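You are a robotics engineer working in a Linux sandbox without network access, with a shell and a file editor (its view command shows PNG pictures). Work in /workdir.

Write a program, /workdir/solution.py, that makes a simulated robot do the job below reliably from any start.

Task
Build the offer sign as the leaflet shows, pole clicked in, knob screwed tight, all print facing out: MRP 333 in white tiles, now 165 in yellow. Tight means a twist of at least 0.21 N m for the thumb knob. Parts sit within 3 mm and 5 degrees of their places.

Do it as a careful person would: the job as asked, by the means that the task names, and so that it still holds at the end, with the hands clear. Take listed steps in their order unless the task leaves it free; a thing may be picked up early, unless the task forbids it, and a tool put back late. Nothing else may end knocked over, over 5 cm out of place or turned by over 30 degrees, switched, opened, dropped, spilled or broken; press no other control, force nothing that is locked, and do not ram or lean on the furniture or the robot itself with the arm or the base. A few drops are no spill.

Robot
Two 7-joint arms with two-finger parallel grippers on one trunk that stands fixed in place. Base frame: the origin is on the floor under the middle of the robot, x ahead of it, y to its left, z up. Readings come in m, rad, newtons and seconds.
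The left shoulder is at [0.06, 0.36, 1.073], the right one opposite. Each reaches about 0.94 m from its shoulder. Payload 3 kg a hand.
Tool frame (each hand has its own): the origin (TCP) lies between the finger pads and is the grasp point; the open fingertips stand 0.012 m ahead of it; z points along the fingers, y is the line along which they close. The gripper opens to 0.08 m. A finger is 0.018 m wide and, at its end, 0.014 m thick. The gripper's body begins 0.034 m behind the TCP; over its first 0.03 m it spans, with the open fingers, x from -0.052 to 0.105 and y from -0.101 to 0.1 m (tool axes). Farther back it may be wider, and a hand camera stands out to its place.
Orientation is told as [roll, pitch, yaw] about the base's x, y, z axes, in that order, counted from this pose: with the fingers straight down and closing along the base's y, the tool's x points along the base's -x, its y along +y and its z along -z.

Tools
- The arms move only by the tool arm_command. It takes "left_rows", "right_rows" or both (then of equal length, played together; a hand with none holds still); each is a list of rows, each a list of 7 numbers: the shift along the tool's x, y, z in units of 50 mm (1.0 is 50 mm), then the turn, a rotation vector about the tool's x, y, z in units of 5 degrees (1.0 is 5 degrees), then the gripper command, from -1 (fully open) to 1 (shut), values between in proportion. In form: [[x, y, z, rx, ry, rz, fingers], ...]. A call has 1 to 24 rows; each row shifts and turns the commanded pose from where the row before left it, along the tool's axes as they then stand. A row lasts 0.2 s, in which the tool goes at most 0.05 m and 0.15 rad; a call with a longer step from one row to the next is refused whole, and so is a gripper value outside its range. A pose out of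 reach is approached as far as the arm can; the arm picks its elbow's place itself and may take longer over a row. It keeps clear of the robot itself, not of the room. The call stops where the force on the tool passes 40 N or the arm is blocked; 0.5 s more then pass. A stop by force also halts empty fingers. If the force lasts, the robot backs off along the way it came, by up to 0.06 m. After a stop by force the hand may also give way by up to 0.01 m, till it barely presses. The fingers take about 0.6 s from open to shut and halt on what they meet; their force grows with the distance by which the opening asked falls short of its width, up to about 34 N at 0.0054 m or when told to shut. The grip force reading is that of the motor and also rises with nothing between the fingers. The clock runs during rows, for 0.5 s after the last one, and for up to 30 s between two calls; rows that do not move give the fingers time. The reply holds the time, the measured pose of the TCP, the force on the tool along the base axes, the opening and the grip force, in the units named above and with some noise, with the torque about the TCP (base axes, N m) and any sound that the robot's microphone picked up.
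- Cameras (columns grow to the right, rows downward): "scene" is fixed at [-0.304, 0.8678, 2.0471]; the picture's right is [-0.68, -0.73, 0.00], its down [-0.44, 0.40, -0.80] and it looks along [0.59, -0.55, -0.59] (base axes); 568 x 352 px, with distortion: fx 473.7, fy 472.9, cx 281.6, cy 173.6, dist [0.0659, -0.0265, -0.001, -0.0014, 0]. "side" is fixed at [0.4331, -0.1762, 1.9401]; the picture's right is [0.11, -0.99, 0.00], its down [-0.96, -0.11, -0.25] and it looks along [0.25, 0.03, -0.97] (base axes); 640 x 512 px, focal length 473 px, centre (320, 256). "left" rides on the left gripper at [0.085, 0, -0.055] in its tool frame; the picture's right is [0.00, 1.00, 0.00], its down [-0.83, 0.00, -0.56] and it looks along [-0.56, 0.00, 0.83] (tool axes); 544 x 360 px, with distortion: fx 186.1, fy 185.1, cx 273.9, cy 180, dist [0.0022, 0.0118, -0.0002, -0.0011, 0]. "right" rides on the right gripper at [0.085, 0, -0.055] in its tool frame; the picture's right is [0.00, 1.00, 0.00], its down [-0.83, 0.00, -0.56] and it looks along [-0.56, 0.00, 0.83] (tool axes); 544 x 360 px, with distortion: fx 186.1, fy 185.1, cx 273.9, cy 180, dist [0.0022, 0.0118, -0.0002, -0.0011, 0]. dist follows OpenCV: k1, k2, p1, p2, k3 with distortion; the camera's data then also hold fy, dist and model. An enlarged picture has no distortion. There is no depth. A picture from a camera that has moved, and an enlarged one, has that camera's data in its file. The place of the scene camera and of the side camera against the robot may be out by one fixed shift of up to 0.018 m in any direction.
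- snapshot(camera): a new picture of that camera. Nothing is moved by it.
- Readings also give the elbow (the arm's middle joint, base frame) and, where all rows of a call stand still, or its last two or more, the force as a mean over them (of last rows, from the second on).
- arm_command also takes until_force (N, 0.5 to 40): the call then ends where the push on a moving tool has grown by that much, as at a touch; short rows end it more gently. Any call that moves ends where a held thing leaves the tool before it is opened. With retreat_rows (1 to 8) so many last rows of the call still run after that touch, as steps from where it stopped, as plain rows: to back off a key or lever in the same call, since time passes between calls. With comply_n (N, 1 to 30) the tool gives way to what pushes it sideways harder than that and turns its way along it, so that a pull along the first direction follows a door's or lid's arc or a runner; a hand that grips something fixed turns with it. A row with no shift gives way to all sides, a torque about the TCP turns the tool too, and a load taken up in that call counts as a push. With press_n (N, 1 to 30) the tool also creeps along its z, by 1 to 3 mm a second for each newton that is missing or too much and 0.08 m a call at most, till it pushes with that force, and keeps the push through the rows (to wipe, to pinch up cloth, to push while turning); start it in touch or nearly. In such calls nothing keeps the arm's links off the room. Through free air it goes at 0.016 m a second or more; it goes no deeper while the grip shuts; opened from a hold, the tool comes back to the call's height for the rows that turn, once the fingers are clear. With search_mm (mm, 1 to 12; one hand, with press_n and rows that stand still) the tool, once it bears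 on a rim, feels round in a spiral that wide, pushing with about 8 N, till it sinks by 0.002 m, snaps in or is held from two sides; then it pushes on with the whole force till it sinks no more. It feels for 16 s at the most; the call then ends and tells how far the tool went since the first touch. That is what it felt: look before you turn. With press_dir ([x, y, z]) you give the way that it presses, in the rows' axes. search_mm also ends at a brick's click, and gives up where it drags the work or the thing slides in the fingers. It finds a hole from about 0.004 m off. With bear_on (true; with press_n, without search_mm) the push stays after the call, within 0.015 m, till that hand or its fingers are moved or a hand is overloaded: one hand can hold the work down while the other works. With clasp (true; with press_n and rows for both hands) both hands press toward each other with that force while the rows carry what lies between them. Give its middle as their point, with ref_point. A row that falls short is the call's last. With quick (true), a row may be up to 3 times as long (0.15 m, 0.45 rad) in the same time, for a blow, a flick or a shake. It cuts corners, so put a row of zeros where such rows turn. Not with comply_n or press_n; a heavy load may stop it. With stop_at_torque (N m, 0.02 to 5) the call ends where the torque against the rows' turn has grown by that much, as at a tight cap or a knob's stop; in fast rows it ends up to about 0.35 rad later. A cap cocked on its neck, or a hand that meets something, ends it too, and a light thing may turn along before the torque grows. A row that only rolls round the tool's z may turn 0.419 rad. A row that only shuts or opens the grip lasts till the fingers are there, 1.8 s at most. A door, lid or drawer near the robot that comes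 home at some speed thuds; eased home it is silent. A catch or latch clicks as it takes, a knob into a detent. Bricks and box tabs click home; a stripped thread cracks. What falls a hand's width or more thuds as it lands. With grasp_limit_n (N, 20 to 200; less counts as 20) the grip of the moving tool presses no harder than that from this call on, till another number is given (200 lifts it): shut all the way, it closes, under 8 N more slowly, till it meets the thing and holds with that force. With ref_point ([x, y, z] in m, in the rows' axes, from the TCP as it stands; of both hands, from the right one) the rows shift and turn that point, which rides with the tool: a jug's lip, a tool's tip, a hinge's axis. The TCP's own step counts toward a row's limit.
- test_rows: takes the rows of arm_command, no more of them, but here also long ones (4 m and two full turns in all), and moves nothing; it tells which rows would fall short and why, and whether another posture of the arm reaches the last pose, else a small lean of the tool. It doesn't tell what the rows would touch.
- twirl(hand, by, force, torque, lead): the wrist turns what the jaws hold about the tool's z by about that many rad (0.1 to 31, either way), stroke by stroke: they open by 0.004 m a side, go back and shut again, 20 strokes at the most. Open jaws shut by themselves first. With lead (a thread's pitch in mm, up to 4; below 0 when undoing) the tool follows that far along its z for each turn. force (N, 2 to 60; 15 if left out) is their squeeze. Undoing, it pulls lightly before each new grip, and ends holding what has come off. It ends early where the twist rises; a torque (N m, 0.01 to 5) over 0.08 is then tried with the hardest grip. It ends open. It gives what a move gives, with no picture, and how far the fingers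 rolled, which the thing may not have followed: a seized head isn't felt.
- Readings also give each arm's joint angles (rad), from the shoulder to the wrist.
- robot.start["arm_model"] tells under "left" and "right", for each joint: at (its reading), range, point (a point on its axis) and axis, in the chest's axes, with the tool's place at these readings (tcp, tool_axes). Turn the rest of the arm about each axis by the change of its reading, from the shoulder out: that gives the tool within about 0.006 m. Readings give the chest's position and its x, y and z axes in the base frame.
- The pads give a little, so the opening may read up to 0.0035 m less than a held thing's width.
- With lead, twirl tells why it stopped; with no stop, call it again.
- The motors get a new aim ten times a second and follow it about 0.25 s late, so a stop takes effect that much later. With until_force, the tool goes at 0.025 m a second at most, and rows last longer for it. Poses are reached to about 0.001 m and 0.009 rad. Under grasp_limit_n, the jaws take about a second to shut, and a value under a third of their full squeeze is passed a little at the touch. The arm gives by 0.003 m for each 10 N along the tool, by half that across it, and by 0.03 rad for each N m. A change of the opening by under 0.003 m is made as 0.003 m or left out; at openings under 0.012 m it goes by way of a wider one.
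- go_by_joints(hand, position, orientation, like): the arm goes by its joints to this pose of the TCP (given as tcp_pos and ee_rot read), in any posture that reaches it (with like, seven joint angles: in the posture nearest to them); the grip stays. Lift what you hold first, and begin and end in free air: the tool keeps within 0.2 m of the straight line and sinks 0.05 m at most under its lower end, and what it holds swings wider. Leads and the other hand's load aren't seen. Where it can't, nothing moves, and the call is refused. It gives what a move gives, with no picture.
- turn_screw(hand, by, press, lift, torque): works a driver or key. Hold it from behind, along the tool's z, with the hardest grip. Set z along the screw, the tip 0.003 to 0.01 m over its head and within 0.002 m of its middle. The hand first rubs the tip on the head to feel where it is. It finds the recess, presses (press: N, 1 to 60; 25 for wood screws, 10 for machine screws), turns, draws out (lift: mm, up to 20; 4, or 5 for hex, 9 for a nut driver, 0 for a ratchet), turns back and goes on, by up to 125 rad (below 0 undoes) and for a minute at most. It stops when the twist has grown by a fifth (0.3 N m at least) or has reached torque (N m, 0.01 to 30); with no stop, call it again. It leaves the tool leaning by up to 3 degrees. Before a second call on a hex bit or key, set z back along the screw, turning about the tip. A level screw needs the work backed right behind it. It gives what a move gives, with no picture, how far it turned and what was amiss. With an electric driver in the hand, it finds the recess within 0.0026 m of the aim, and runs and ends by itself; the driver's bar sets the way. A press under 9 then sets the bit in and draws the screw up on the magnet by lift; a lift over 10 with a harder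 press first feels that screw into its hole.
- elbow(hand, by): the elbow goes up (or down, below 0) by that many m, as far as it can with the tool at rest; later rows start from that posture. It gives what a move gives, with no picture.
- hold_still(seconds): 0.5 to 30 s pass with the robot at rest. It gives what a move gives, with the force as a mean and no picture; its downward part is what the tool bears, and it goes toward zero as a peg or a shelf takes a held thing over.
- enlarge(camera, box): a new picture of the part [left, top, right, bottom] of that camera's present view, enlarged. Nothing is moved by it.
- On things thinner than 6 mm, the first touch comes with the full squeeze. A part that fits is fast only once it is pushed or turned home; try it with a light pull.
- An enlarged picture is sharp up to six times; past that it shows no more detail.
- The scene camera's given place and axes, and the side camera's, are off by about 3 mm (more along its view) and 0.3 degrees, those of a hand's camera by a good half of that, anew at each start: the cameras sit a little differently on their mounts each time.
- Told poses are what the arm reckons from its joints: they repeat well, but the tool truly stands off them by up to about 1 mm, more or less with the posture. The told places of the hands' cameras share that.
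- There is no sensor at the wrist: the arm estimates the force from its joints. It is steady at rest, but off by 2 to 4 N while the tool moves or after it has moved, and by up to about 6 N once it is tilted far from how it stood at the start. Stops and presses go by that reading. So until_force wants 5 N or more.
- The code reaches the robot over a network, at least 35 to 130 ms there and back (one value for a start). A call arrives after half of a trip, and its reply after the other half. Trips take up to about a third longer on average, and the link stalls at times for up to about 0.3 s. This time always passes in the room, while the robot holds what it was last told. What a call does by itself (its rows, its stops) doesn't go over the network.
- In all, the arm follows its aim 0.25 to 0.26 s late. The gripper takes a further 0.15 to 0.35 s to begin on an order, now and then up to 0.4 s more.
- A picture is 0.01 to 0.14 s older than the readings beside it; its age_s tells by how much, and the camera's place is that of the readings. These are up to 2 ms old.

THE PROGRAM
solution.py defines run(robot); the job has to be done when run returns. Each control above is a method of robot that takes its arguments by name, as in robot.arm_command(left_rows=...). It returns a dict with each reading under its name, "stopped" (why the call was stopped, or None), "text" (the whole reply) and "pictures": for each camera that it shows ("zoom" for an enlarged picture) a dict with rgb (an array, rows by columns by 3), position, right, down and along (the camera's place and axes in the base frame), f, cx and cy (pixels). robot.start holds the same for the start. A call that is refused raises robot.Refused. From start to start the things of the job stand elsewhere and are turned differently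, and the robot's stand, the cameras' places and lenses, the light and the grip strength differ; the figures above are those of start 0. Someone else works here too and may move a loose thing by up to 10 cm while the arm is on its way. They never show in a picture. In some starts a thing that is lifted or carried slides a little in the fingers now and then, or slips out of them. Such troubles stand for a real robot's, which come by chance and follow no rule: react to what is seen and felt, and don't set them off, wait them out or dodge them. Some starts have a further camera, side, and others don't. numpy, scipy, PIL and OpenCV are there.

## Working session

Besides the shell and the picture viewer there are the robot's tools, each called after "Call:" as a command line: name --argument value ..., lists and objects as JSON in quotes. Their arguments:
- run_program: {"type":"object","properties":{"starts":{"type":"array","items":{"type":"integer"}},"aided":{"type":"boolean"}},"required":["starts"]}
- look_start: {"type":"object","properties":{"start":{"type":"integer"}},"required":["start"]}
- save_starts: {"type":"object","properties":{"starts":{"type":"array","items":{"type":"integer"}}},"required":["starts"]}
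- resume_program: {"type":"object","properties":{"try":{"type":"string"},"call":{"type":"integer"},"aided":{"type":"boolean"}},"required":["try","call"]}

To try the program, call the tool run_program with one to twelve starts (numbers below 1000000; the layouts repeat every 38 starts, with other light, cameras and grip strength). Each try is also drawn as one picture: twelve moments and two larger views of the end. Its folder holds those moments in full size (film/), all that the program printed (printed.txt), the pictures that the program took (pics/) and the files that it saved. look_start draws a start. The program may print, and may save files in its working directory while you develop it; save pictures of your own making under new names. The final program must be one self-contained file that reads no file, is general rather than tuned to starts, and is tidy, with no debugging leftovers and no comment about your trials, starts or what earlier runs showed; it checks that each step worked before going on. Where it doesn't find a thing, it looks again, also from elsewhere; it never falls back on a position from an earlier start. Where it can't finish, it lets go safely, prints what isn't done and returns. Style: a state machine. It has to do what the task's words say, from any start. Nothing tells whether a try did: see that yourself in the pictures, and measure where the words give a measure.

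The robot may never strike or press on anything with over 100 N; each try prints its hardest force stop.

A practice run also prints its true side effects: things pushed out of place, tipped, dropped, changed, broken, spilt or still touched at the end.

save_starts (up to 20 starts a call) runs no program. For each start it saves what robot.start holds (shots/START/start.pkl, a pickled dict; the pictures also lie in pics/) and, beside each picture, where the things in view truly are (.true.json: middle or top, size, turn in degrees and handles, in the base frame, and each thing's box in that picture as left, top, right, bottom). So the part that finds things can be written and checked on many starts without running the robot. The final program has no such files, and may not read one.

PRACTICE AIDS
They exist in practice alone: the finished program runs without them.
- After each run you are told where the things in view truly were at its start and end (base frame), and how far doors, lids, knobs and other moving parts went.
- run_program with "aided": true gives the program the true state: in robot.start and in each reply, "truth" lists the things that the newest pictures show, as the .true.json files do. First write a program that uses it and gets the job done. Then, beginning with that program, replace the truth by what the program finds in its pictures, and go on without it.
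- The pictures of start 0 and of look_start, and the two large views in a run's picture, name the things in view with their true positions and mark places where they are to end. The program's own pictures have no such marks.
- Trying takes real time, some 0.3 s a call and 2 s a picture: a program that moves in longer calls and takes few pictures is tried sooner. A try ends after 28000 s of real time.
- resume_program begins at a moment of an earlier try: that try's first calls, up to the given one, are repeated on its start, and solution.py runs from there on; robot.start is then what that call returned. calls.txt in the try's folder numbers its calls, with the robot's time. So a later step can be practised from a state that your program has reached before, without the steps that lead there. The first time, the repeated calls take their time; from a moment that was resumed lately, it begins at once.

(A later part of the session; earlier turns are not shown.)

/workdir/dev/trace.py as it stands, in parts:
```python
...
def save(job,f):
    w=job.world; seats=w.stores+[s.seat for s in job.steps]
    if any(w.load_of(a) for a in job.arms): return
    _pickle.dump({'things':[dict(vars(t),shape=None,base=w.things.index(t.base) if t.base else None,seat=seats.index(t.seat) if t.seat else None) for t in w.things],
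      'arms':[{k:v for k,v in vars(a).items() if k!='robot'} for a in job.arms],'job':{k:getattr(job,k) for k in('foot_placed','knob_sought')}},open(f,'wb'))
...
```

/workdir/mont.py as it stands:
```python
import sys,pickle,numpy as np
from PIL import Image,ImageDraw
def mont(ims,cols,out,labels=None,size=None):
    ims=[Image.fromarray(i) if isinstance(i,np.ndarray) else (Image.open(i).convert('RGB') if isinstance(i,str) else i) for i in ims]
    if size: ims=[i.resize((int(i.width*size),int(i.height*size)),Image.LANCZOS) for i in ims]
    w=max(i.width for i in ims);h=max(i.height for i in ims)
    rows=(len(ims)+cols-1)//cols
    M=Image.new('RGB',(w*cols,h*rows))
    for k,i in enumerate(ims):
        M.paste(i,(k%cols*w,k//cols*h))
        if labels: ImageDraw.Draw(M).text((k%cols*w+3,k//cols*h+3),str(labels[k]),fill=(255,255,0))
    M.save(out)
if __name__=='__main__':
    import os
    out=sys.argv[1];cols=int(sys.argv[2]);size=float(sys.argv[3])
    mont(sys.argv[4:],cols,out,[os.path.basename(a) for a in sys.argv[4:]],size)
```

```bash
cd /workdir && cat src/60_world.py src/65_grips.py dev/trace.py dev/core.py
```

```text
# ---------------------------------------------------------------------------
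# The world as it is believed to be, and free ways through it.
# ---------------------------------------------------------------------------

SAFE_GAP, FOREARM_RADIUS = 14 * MM, 0.06


class Thing:
    """Something that stands on its own, sits in a seat of another thing, or is held by an arm."""

    def __init__(self, name, shape):
        self.name, self.shape = name, shape
        self.base = self.seat = self.offset = self.digit = None
        self.sure = self.fast = False
        self.misses = 0

    @property
    def root(self):
        return self.base.root if isinstance(self.base, Thing) else self

    @property
    def known(self):
        return self.root.offset is not None

    @property
    def pose(self):
        return self.offset if self.base is None else self.base.pose @ self.offset

    @pose.setter
    def pose(self, pose):
        self.offset = pose if self.base is None else invert(self.base.pose) @ pose

    @property
    def body(self):
        return self.shape, self.pose

    @property
    def corners(self):
        return carry(self.pose, self.shape.corners)

    @property
    def middle(self):
        return carry(self.pose, self.shape.middle)

    @property
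    def lift(self):
        """How far it has to be drawn straight up to come free."""
        return (self.seat.entry if self.seat else 8 * MM) + 5 * MM

    def attach(self, base, offset, seat=None):
        self.base, self.offset, self.seat, self.fast = base, offset, seat, False

    def lose(self):
        """Keeps the pose only as a hint of where to look."""
        self.attach(None, self.pose)
        self.sure = False


class Seat:
    """A place on a base for a part of one shape, whose tip enters it so many mm above its end."""

    def __init__(self, base, shape, offset, entry, turns=(0,), tip=(0, 0, 0)):
        self.base, self.shape, self.entry, self.tip = base, shape, entry * MM, np.array(tip) * MM
        self.offsets = [offset @ turn(EZ, angle * DEG) for angle in turns]

    def goal(self, offset):
        """Where the part is to end; a tilt of the base counts only for the place of the mouth."""
        mouth = carry(self.base.pose, carry(offset, self.tip) + self.entry * EZ)
        return righted(self.base.pose, mouth) @ offset

    def misfit(self, pose):
        """How far a part at the pose stands beside its seat, above it, and tilted or turned in it."""
        offset = min(self.offsets, key=lambda each: angle_between(self.base.pose @ each, pose))
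        error = invert(self.base.pose @ offset) @ pose
        move = carry(error, self.shape.middle) - self.shape.middle
        angle = tilt_of(error) if self.shape is KNOB else angle_between(np.eye(4), error)
        return math.hypot(*move[:2]), move[2], angle


class World:
    def __init__(self):
        self.station, self.rack = Thing("station", STATION), Thing("tile rack", RACK)
        self.holder, self.foot = Thing("parts holder", HOLDER), Thing("foot", FOOT)
        self.pole, self.frame, self.knob = Thing("pole", POLE), Thing("frame", FRAME), Thing("knob", KNOB)
        self.plate, self.disc = Thing("name plate", PLATE), Thing("disc", DISC)
        self.tiles = [Thing("white tile", WHITE_TILE) for _ in RACK_WHITE]
        self.tiles += [Thing("yellow tile", YELLOW_TILE) for _ in RACK_YELLOW]
        self.things = [self.station, self.rack, self.holder, self.foot, self.pole, self.frame, self.knob,
                       self.plate, self.disc, *self.tiles]
        self.stores = []
        for tile, place in zip(self.tiles, RACK_WHITE + RACK_YELLOW):
            self.store(tile, Seat(self.rack, tile.shape, at(place), SLOT_DEPTH, (0, 180)))
        self.store(self.plate, Seat(self.holder, PLATE, at(HOLDER_PLATE), SLOT_DEPTH, (0, 180)))
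        self.store(self.disc, Seat(self.holder, DISC, at(HOLDER_DISC), SLOT_DEPTH, (0, 180)))
        self.store(self.pole, Seat(self.holder, POLE, at(HOLDER_POLE), 30.0, QUARTERS))

    def store(self, part, seat):
        self.stores.append(seat)
        part.attach(seat.base, seat.offsets[0], seat)

    def bare_place(self, shape, pose):
        """A place on the table, as a seat."""
        return Seat(self.station, shape, invert(self.station.pose) @ pose, 0.0, TWELFTHS if shape is KNOB else (0,))

    def set_in(self, part, seat, offset):
        if seat.base is self.station:
            part.attach(None, seat.goal(offset))
            part.sure = True
        else:
            part.attach(seat.base, offset, seat)

    @contextmanager
    def supposing(self):
        """Undoes, on leaving, all that was changed in the world."""
        saved = [dict(vars(thing)) for thing in self.things]
        yield
        for thing, state in zip(self.things, saved):
            vars(thing).update(state)

    def occupant(self, seat):
        return next((thing for thing in self.things if thing.seat is seat), None)

    def load_of(self, arm):
        return next((thing for thing in self.things if thing.base is arm), None)

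    def family(self, root):
        return [thing for thing in self.things if thing.root is root]

    def whole(self, root):
        """The shape of a thing together with all that sits in it."""
        shape = Shape()
        for thing in self.family(root):
            pose, link = np.eye(4), thing
            while link is not root:
                pose, link = link.offset @ pose, link.base
            shape.add(thing.shape, pose)
        return shape

    def bodies(self, *but):
        return [thing.body for thing in self.things if thing.known and thing not in but]

    def table_spots(self, rights, backs):
        """Points of the table top, given in m to the right of and behind the middle of the station."""
        return carry(self.station.pose, [(right, back, 0.0) for right, back in product(rights, backs)])

    def arm_bodies(self, arm, pose, opening, *but):
        load = self.load_of(arm)
        bodies = [(finger_shape(round(opening / MM)), pose), (HAND, pose)]
        return bodies + ([(load.shape, pose @ load.offset)] if load and load not in but else [])

    def lowest(self, arm, pose):
        return min(carry(place, shape.corners)[:, 2].min() for shape, place in self.arm_bodies(arm, pose, arm.gap))

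    def room(self, arm, pose, opening, *but):
        """The least clearance of the arm and its load at a pose, up to the safe gap."""
        obstacles = self.bodies(self.load_of(arm), *but)
        forearm = arm.forearm(pose)
        least = min([shape.nearest(place, forearm, SAFE_GAP + FOREARM_RADIUS) - FOREARM_RADIUS
                     for shape, place in obstacles], default=SAFE_GAP)
        return clearance(self.arm_bodies(arm, pose, opening, *but), obstacles, least)

    def route(self, arm, goal):
        """The poses by which the arm gets to the goal without touching anything."""
        start, opening = arm.aim, max(arm.opening, arm.gap)
        ends = [(pose, self.room(arm, pose, opening) - 2 * MM) for pose in (start, goal)]
        least_spare = min(0.006, arm.spare_reach(start), arm.spare_reach(goal)) - MM

        def free(pose):
            need = min(SAFE_GAP - 2 * MM, *(room + 0.2 * distance(pose, end) for end, room in ends))
            return self.room(arm, pose, opening) >= need

        for vias in detours(arm, start, goal):
            poses = []
            for first, second in zip([start, *vias], [*vias, goal]):
                count = math.ceil((distance(first, second) + 0.13 * arm.turning(first, second)) / 0.016 + 1e-9)
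                poses += arm.path(first, second, (np.arange(count) + 1) / count)
            if all(arm.spare_reach(pose) > least_spare for pose in poses) and all(
                    free(pose) for first in (2, 0, 1, 3) for pose in poses[first::4]):
                return [*vias, goal]
        raise Setback(f"the {arm.side} arm has no free way")


def detours(arm, start, goal):
    """Ways from start to goal, the plainest first."""
    yield []
    top = max(start[2, 3], goal[2, 3])
    for back, rise in product((0.0, 0.07, 0.15), (0.0, 0.04, 0.08, 0.13, 0.19)):
        ends = [arm.within_reach(nudged(pose, (-back, 0, top + rise - pose[2, 3]))) for pose in (start, goal)]
        yield [via for via, end in zip(ends, (start, goal)) if distance(via, end) > 4 * MM]
        if rise and distance(*ends) + 0.13 * arm.turning(*ends) > 0.15:
            halfway = arm.path(*ends, [0.5])[0]
            yield [ends[0], arm.within_reach(nudged(halfway, (-0.12, 0, 0.03))), ends[1]]
    chance = np.random.default_rng(0)
    for _ in range(60):
        yield [arm.within_reach(nudged(pose, chance.uniform((-0.16, -0.1, 0), (0.02, 0.1, 0.2))))
               for pose in (start, goal)]


# ---------------------------------------------------------------------------
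# Grips, and the choice of an arm, a grip and a stop on the way for moving a part.
# ---------------------------------------------------------------------------

MOST_LEAN, RELEASE = 61 * DEG, 8 * MM
KNOB_GRASP, KNOB_LOOSE = 21.0, 5.5

# pose: the tool in the part's axes.  short: how far above the end of a seat the part has to be let go.
Grip = namedtuple("Grip", "pose width opening short cost")
# offset: the part's end pose in the axes of the seat's base.
Move = namedtuple("Move", "cost arm part grip seat offset")


def grip(point, spin, lean, width, opening, back=0.0, short=0.0, cost=0.0):
    """With spin 0 the fingers close along the part's x, and the camera and the lean are to its front."""
    pose = at(point) @ turn(EZ, spin * DEG) @ turn(EX, lean * DEG) @ turn(EZ, math.pi / 2) @ DOWN @ at((0, 0, -back))
    return Grip(pose, width * MM, opening * MM, short * MM, cost)


def edge_grips(width, height, opening):
    """A tile in a row is held by the upper ends of its sides, so that the fingers clear its neighbours."""
    grips = []
    for lean in (28, 21, 35, 42, 49):
        sine, cosine = math.sin(lean * DEG), math.cos(lean * DEG)
        tip = max(5.5 * sine + 12 * cosine, 8.9 * sine + 9.3 * cosine)
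        point = (0, 2.5 - 12 * sine, height - 8 + tip)
        grips.append(grip(point, 0, lean, width - 1, opening, short=9.0, cost=(abs(lean - 28) - lean) / 100))
    return grips


def face_grips(point, back=0.0, cost=0.0):
    """A card is pinched by its faces, with the TCP drawn back from the point along the fingers."""
    return [grip(point, spin, lean, 3.5, 16, back, cost=cost + abs(point[0]) / 100)
            for spin in (90, 270) for lean in range(-45, 46, 9)]


def knob_grips():
    """Round its head: from above, from the side of the boss, or with the very tips of the fingers."""
    above = [((0, 0, KNOB_GRASP), lean, 0, 0.0) for lean in (0, 10, 20, 27, 34, 40)]
    aside = [((0, 0, 16), lean, 2.5, 0.2) for lean in (40, 50)]
    below = [((0, 0, 11), lean, 2.5, 0.2) for lean in (130, 140)]
    tips = [((0, 0, 17), lean, 8, 0.8) for lean in (30, 35, 40, 45)]
    return [grip(point, spin, side * lean, 27.2, 46, back, cost=cost)
            for point, lean, back, cost in above + aside + below + tips for spin in TWELFTHS for side in {1, -1}]


GRIPS = {
    FOOT: [grip((0, 0, 40), spin, lean, 25.5, 50) for spin in (0, 90, 270) for lean in range(-30, 31, 10)],
    POLE: [grip((0, 0, 158), spin, lean, 16, 40) for spin in QUARTERS for lean in range(-40, 41, 10)],
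    FRAME: [grip((0, 0, 110), 180, lean, 23.7, 46) for lean in (-17, -9, 0, 10, 20)]
           + [grip((0, 0, 110), 0, lean, 23.7, 46, cost=0.6) for lean in (17, 9, 0, -10, -20)],
    KNOB: knob_grips(),
    YELLOW_TILE: edge_grips(40, 61, 43.2) + face_grips((0, 0, 58), cost=0.5),
    WHITE_TILE: edge_grips(30, 43, 38) + face_grips((0, 0, 42), cost=0.5),
    PLATE: [each for x in (0, 12, -12, 25, -25, -38) for each in face_grips((x, 0, 42))],
    DISC: face_grips((0, 0, 55), back=16),
}


def strain(arm, pose, rise, least_spare=10 * MM):
    """How hard it is for the arm to stand at the pose and to rise from it; infinite if it cannot."""
    if -pose[2, 2] < math.cos(MOST_LEAN) or abs(pose[2, 1]) > 0.12:
        return math.inf
    spare, twist = min(arm.spare_reach(pose), arm.spare_reach(raised(pose, rise))), abs(arm.twist(pose))
    if spare < least_spare or twist > TWIST_RANGE:
        return math.inf
    return 12 * max(0.04 - spare, 0) + max(twist - TWIST_RANGE + 0.3, 0) + 0.3 * math.acos(min(1.0, -pose[2, 2]))


def roomy(world, arm, part, pose, opening):
    """Whether the hand has room round a part at this pose, and on its way there from above."""
    return all(world.room(arm, raised(pose, rise), opening, part) > 0.4 * MM for rise in (0, 0.012, 0.025))


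def takes(arms, part, start):
    """The strain, arm and grip of each way within reach to take a part that stands at the start."""
    ways = [(each.cost + strain(arm, start @ each.pose, part.lift, 4 * MM), arm, each)
            for arm, each in product(arms, GRIPS[part.shape])]
    return [way for way in ways if way[0] < math.inf]


def direct_move(world, arms, part, start, seat, offsets=None):
    """The easiest move from the start into the seat for which the hand has reach and room, or None."""
    moves = []
    for (taking, arm, each), offset in product(takes(arms, part, start), offsets or seat.offsets):
        goal = seat.base.pose @ offset
        cost = taking + strain(arm, goal @ each.pose, seat.entry + 0.012)
        if cost < math.inf:
            moves.append(Move(cost + 0.05 * angle_between(start, goal), arm, part, each, seat, offset))
    cramped = set()
    for move in sorted(moves, key=lambda move: move.cost):
        _, arm, _, each, _, offset = move
        if (arm, id(each)) in cramped or not roomy(world, arm, part, start @ each.pose, each.opening):
            cramped.add((arm, id(each)))
        elif roomy(world, arm, part, raised(seat.goal(offset), each.short) @ each.pose, each.width + RELEASE):
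            return move
    return None


def stops(world, part):
    """Where and how a part can wait to be taken anew: in a free store, or for the knob on the bare table."""
    if part.shape is not KNOB:
        return [(seat, [offset]) for seat in world.stores for offset in seat.offsets
                if seat.shape is part.shape and world.occupant(seat) in (None, part)]
    others = world.bodies(part, world.station)
    spots = world.table_spots(np.arange(0.44, 0.9, 0.04), (-0.07, -0.03, 0.01))
    gaps = np.array([clearance([(KNOB, shift(*spot))], others, 0.07) for spot in spots])
    best = [spots[index] for index in np.argsort(0.2 * spots[:, 0] - gaps)[:3] if gaps[index] > 0.03]
    upright, _, *lying = ways_to_rest(KNOB)
    seats = [world.bare_place(KNOB, shift(*spot) @ rest) for spot in best for rest in (upright, *lying)]
    return [(seat, seat.offsets) for seat in seats]


def first_leg(world, arms, part, start, seat, legs):
    """The first of so many moves that bring the part into the seat, or None."""
    if legs == 1:
        return direct_move(world, arms, part, start, seat)
    if not any(roomy(world, arm, part, start @ each.pose, each.opening) for _, arm, each in takes(arms, part, start)):
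        return None
    for stop, offsets in stops(world, part):
        move = direct_move(world, arms, part, start, stop, offsets)
        if move and first_leg(world, arms, part, stop.goal(move.offset), seat, legs - 1):
            return move
    return None


def next_move(world, arms, parts, seat):
    """The move that brings one of the parts into the seat, or to a stop on the way there, or None."""
    for legs in (1, 2, 3) if seat.shape in CARDS else (1, 2):
        moves = [first_leg(world, arms, part, part.pose, seat, legs) for part in parts]
        if any(moves):
            return min(filter(None, moves), key=lambda move: move.cost)
    return None


def twirl_stand(arms, knob):
    """The strain, the arm and the upright tool pose with which a knob at this pose is best turned."""
    pose = shift(*knob[:3, 3]) @ at((0, 0, KNOB_GRASP)) @ DOWN
    stands = [(arm, nudged(pose, rotation=-arm.twist(pose) * EZ)) for arm in arms]
    return min(((strain(arm, pose, 0.008), arm, pose) for arm, pose in stands), key=lambda stand: stand[0])


def foot_pulls(world, arms):
    """The free level shifts of the foot after which a hand can turn the knob, the best first."""
    foot, pulls = world.foot, []
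    others = world.bodies(world.station, *world.family(foot))
    for pull in product(np.arange(0, -0.13, -0.008), (0, 0.02, -0.02), [0.0]):
        way = [(FOOT, nudged(foot.pose, np.array(pull) * share)) for share in (0.25, 0.5, 0.75, 1)]
        end, length = way[-1][1], float(np.linalg.norm(pull))
        overhang = max(TABLE_FRONT * MM - carry(invert(world.station.pose) @ end, FOOT.corners)[:, 1].min(), 0)
        if not length or overhang < 0.02 and clearance(way, others, 0.01) > 0.007:
            knob = end @ at(POLE_IN_FOOT) @ at(FRAME_ON_POLE) @ at(KNOB_ON_FRAME)
            bother = 13 * length + 0.2 * bool(length) + 4 * abs(pull[1]) + 30 * overhang
            pulls.append((twirl_stand(arms, knob)[0] + bother, pull))
    return [np.array(pull) for cost, pull in sorted(pulls) if cost < math.inf]
import time as _time, pickle as _pickle
from PIL import Image
np.set_printoptions(precision=1,suppress=True,linewidth=200)
_log=open('log.txt','w'); _S={'calls':0,'truth':[],'time':0,'n':0,'t0':_time.time()}
def log(*a): print(*a,file=_log,flush=True)
def ps(T): return '[%.1f %.1f %.1f] h%.1f t%.1f'%(*T[:3,3]/MM,heading_of(T)/DEG,tilt_of(T)/DEG)
def snap(name,views,items,gain=1.5):
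    ims=[]
    for view in views:
        im=np.clip(view.rgb*float(gain),0,255).astype(np.uint8).copy()
        for shape,pose in items:
            p,t=shape.outline(pose,view.eye); s=view.sees(p,items)
            for u in view.project(p[s])[0]: cv2.circle(im,(int(round(u[0]*16)),int(round(u[1]*16))),10,(255,60,255),-1,cv2.LINE_AA,4)
        ims.append(cv2.resize(im,(544,358)) if im.shape[:2]!=(358,544) else im)
    _S['n']+=1; f=f'o{_S["n"]:03d}_{name.replace(" ","_")}.jpg'; Image.fromarray(np.hstack(ims)).save(f,quality=85); return f[:4]
_call=Arm.call
def call(self,control,**k):
    _S['calls']+=1; r=_call(self,control,**k); _S['time']=r.get('time',_S['time'])
    if r.get('truth'): _S['truth']=r['truth']
    extra=[l for l in r.get('text','').split('\n') if l.startswith(('heard','stopped','fingers rolled'))]
    if extra: log('      ',self.side,control,'#%d'%_S['calls'],extra,r.get(self.side+'_wrist_force'),r.get(self.side+'_finger_gap'))
    return r
Arm.call=call
def truth_error(thing,pose):
    key={'foot':'sign foot','pole':'sign pole','frame':'sign frame','knob':'thumb knob','disc':'offer disc','tile rack':'tile holder','parts holder':'sign parts holder'}.get(thing.name,thing.name).split()
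    m=carry(pose,thing.shape.middle); c=[t for t in _S['truth'] if all(k in t['name'] for k in key) and 'centre' in t]
    if not c: return ''
    t=min(c,key=lambda t:np.linalg.norm(m-t['centre'])); return ' err %s h%.0f tilt%s'%((m-t['centre'])/MM,wrapped(heading_of(pose)-(t.get('yaw',0)+90)*DEG)/DEG,t.get('tilt'))
_fit=fit
def fit(*a,**k):
    _S['fit']=_fit(*a,**k); return _S['fit']
_measure=Eyes.measure
def measure(self,thing,views,freedom,pivot=None):
    before=thing.pose; ok=_measure(self,thing,views,freedom,pivot); m=_S['fit']
    f=snap(thing.name,views,[(thing.shape,m.pose)])
    log('     ',f,'fit',thing.name,'%.2f'%m.score,'moved',(carry(m.pose,thing.shape.middle)-carry(before,thing.shape.middle))/MM,'%.1fdeg'%(angle_between(before,m.pose)/DEG),truth_error(thing,m.pose),'' if ok else 'FAILED'); return ok
Eyes.measure=measure
_find=Eyes.find
def find_(self,thing,spots,views):
    t0=_time.time(); m=_find(self,thing,spots,views)
    if m.pose is None: log('      find',thing.name,'nothing'); return m
    f=snap('find '+thing.name,views[-2:],[(self.world.whole(thing),m.pose)])
    log('     ',f,'find',thing.name,'%.2f'%m.score,ps(m.pose),truth_error(thing,m.pose),'%.0fs'%(_time.time()-t0)); return m
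Eyes.find=find_
_look_for=Eyes.look_for
def look_for(self,thing,*a):
    ok=_look_for(self,thing,*a)
    if ok or _S['fit'].score>.25: log('      look_for',thing.name,ok,'%.2f'%_S['fit'].score,truth_error(thing,_S['fit'].pose))
    return ok
Eyes.look_for=look_for
def _traced(name):
    inner=getattr(Job,name)
    def outer(self,*a):
        note=''
        if name=='approach':
            m=self.move; z=(m.part.pose@m.grip.pose)[:3,2]; note='%s %s %s lean %.0f cost %.2f -> %s'%(m.arm.side,m.part.name,m.part.digit or '',math.degrees(math.acos(min(1,-z[2]))),m.cost,m.seat.base.name)
        if name=='search': note=a[0].name
        if name=='drag': note=self.pull/MM
        if name not in('choose','secure'): log('#%d %.0fs/%.0fs'%(_S['calls'],_S['time'],_time.time()-_S['t0']),name,note)
        if name=='choose':
            _S['saves']=_S.get('saves',{}); _S['saves'][_S['calls']]=1; save(self,'state%04d.pkl'%_S['calls'])
        try: r=inner(self,*a)
        except Setback as e: log('   SETBACK',e); raise
        if name=='grasp': log('      gap %.1f'%(self.move.arm.gap/MM))
        if name=='insert': log('      height %.1f'%(self.height()/MM),self.move.arm.force)
        if name=='verify': p=self.world.occupant(self.step.seat); a,b,c=p.seat.misfit(p.pose); log('      misfit %.1f %.1f %.1f'%(a/MM,b/MM,c/DEG))
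        return r
    outer.__name__=name; setattr(Job,name,outer)
for _n in 'calibrate choose survey search read_tiles plan_pull approach grasp drag carry align insert click release secure tighten press_home verify inspect recover give_up finish'.split():
    if hasattr(Job,_n): _traced(_n)
def save(job,f):
    w=job.world; seats=w.stores+[s.seat for s in job.steps]
    if any(w.load_of(a) for a in job.arms): return
    _pickle.dump({'things':[dict(vars(t),shape=None,base=w.things.index(t.base) if t.base else None,seat=seats.index(t.seat) if t.seat else None) for t in w.things],
      'arms':[{k:v for k,v in vars(a).items() if k!='robot'} for a in job.arms],'job':{k:getattr(job,k) for k in('foot_placed','knob_sought')}},open(f,'wb'))
def resume(robot,start,f,call):
    robot.start=_pickle.load(open(f'/workdir/shots/{start%38}/start.pkl','rb')); job=Job(robot); d=_pickle.load(open(f,'rb')); w=job.world; seats=w.stores+[s.seat for s in job.steps]
    for t,v in zip(w.things,d['things']): vars(t).update(v,shape=t.shape,base=None if v['base'] is None else w.things[v['base']],seat=None if v['seat'] is None else seats[v['seat']])
    for a,v in zip(job.arms,d['arms']): vars(a).update(v)
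    vars(job).update(d['job']); job.calibrate=job.choose; _S['calls']=call; return job
# loads the src modules into one namespace for offline work
import glob,json,pickle,os
from PIL import Image,ImageDraw
for _f in sorted(glob.glob('/workdir/src/*.py')):
    exec(compile(open(_f).read(),_f,'exec'),globals())
np.set_printoptions(precision=2,suppress=True,linewidth=160)
def cam_of(c):
    T=np.eye(4); T[:3,:3]=Rotation.from_matrix(np.array([c['right'],c['down'],c['along']]).T).as_matrix(); T[:3,3]=c['position']; return T
def loadv(path,C=np.eye(4),**kw):
    path=path.replace('.png','');c=json.load(open(path+'.json'))
    return View(np.array(Image.open(path+'.png').convert('RGB')),cam_of(c)@C,c['f'],(c['cx'],c['cy']),**kw)
def overlay(view,items,k=2,gain=1.0):
    im=cv2.resize(np.clip(view.rgb*float(gain),0,255).astype(np.uint8),None,fx=k,fy=k,interpolation=cv2.INTER_CUBIC)
    for shape,pose in items:
        p,t=shape.outline(pose,view.eye); s=view.sees(p,items)
        for u in view.project(p[s])[0]:
            cv2.circle(im,tuple(int(round(((x+0.5)*k-0.5)*16)) for x in u),int(8*k),(255,60,255),-1,cv2.LINE_AA,4)
    return im
def tool_of(r,h):
    T=np.eye(4); T[:3,:3]=Rotation.from_euler('xyz',r[h+'_ee_rot']).as_matrix()@np.diag([-1.,1,-1]); T[:3,3]=r[h+'_tcp_pos']; return T
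def mount_of(start,h):
    d=pickle.load(open(f'/workdir/shots/{start}/start.pkl','rb'))
    return invert(tool_of(d,h))@cam_of(d['pictures'][h])
def rectify(view,pose,axis,level,us,vs,k=8,gain=1.0,grid=10):
    """picture of the plane coordinate[axis]=level of the pose; us,vs ranges in mm; second axis points up"""
    U,V=np.meshgrid(np.arange(us[0],us[1],1/k),np.arange(vs[1],vs[0],-1/k))
    p=np.insert(np.stack([U,V],-1),axis,level,axis=2)*MM
    px=view.project(carry(pose,p))[0].astype(np.float32)
    im=cv2.remap(np.clip(view.rgb*float(gain),0,255).astype(np.uint8),px,None,cv2.INTER_CUBIC)
    if grid:
        for u in range(int(math.ceil(us[0]/grid))*grid,int(us[1]),grid):
            for v in range(int(math.ceil(vs[0]/grid))*grid,int(vs[1]),grid): cv2.circle(im,(int((u-us[0])*k),int((vs[1]-v)*k)),1,(255,0,255),-1)
            cv2.putText(im,str(u),(int((u-us[0])*k)-8,10),0,.35,(255,255,0))
        for v in range(int(math.ceil(vs[0]/grid))*grid,int(vs[1]),grid): cv2.putText(im,str(v),(0,int((vs[1]-v)*k)+3),0,.35,(255,255,0))
    return im
def use(name):
    exec(compile(open(f'/workdir/dev/{name}.py').read().split('\nif __name__')[0],name,'exec'),globals())
```

```bash
cd /workdir; R=runs/026_start37; python3 mont.py v/a.png 3 1 $R/o023* $R/o024* $R/o025* $R/o026* $R/o038* $R/o039* $R/o044* $R/o046* $R/o049*
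```

```text
(no output)
```

View /workdir/v/a.png

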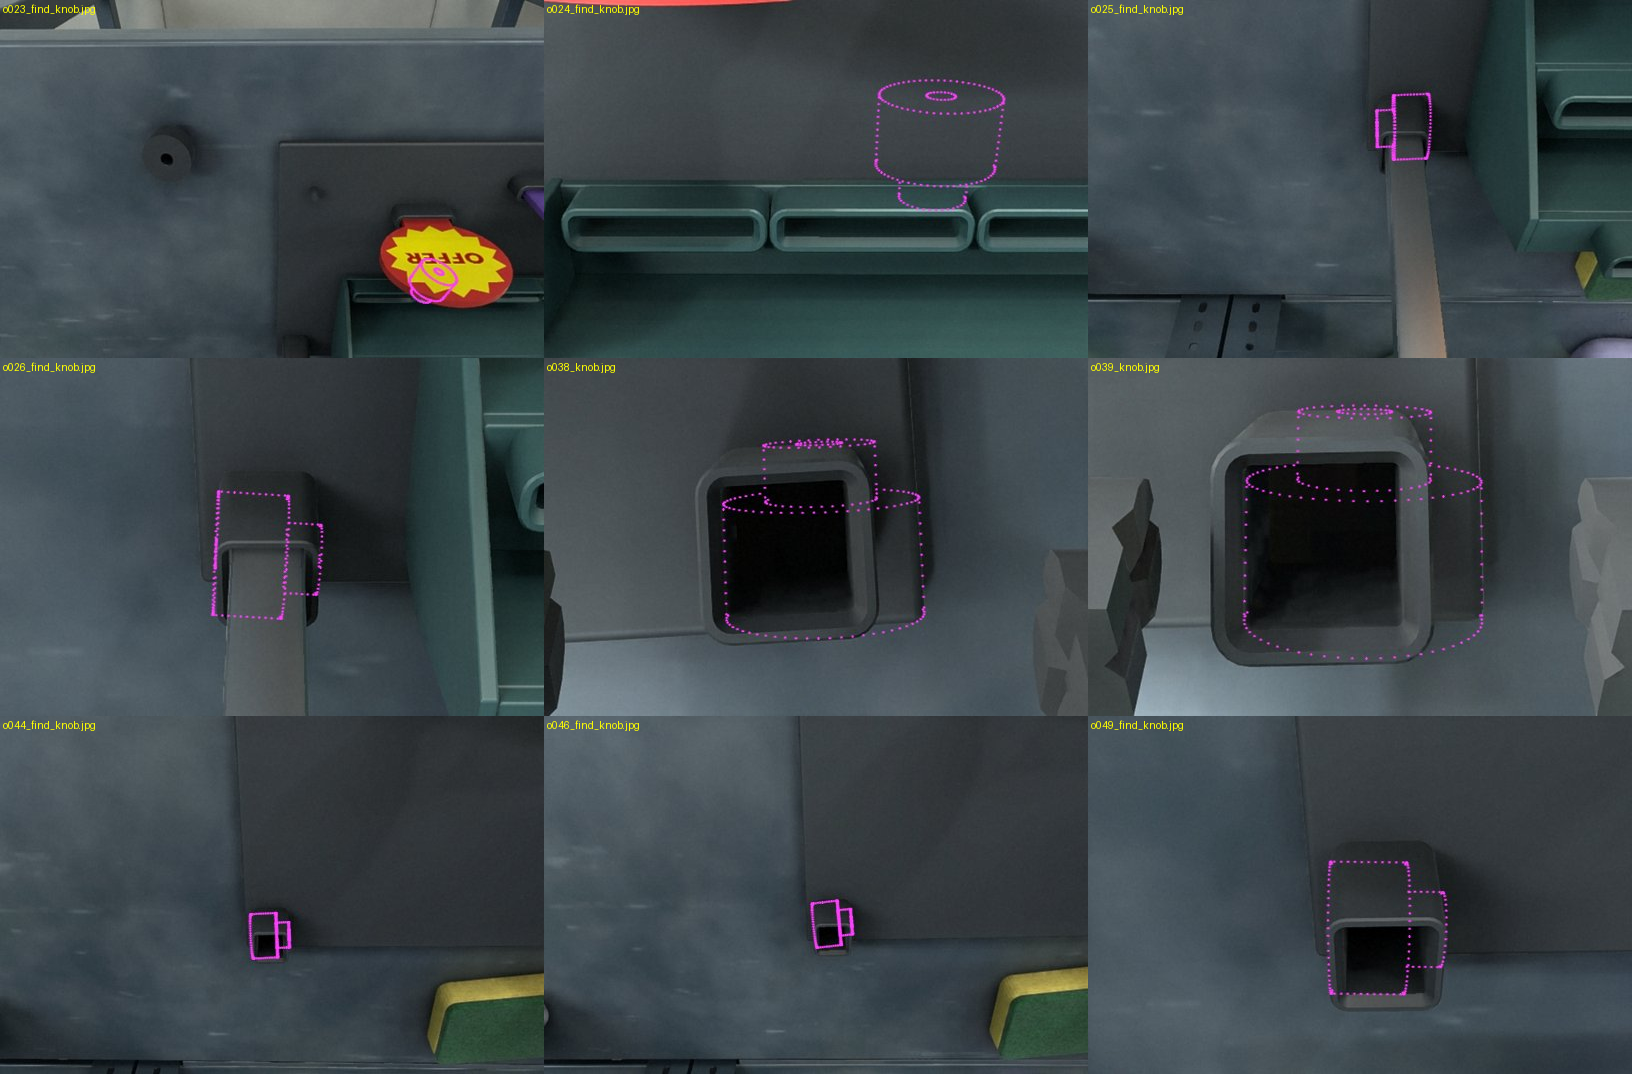

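```bash
cd /workdir && R=runs/026_start37; python3 mont.py v/a.png 3 1 $R/o028* $R/o029* $R/o031* $R/o034* $R/o035* $R/o037* ; python3 mont.py v/b.png 1 1 $R/o030* $R/o036*; python3 -c "
from PIL import Image
a=Image.open('v/a.png');b=Image.open('v/b.png');c=Image.new('RGB',(a.width,a.height+b.height));c.paste(a,(0,0));c.paste(b,(0,a.height));c.save('v/a.png')"
```

```text
(no output)
```

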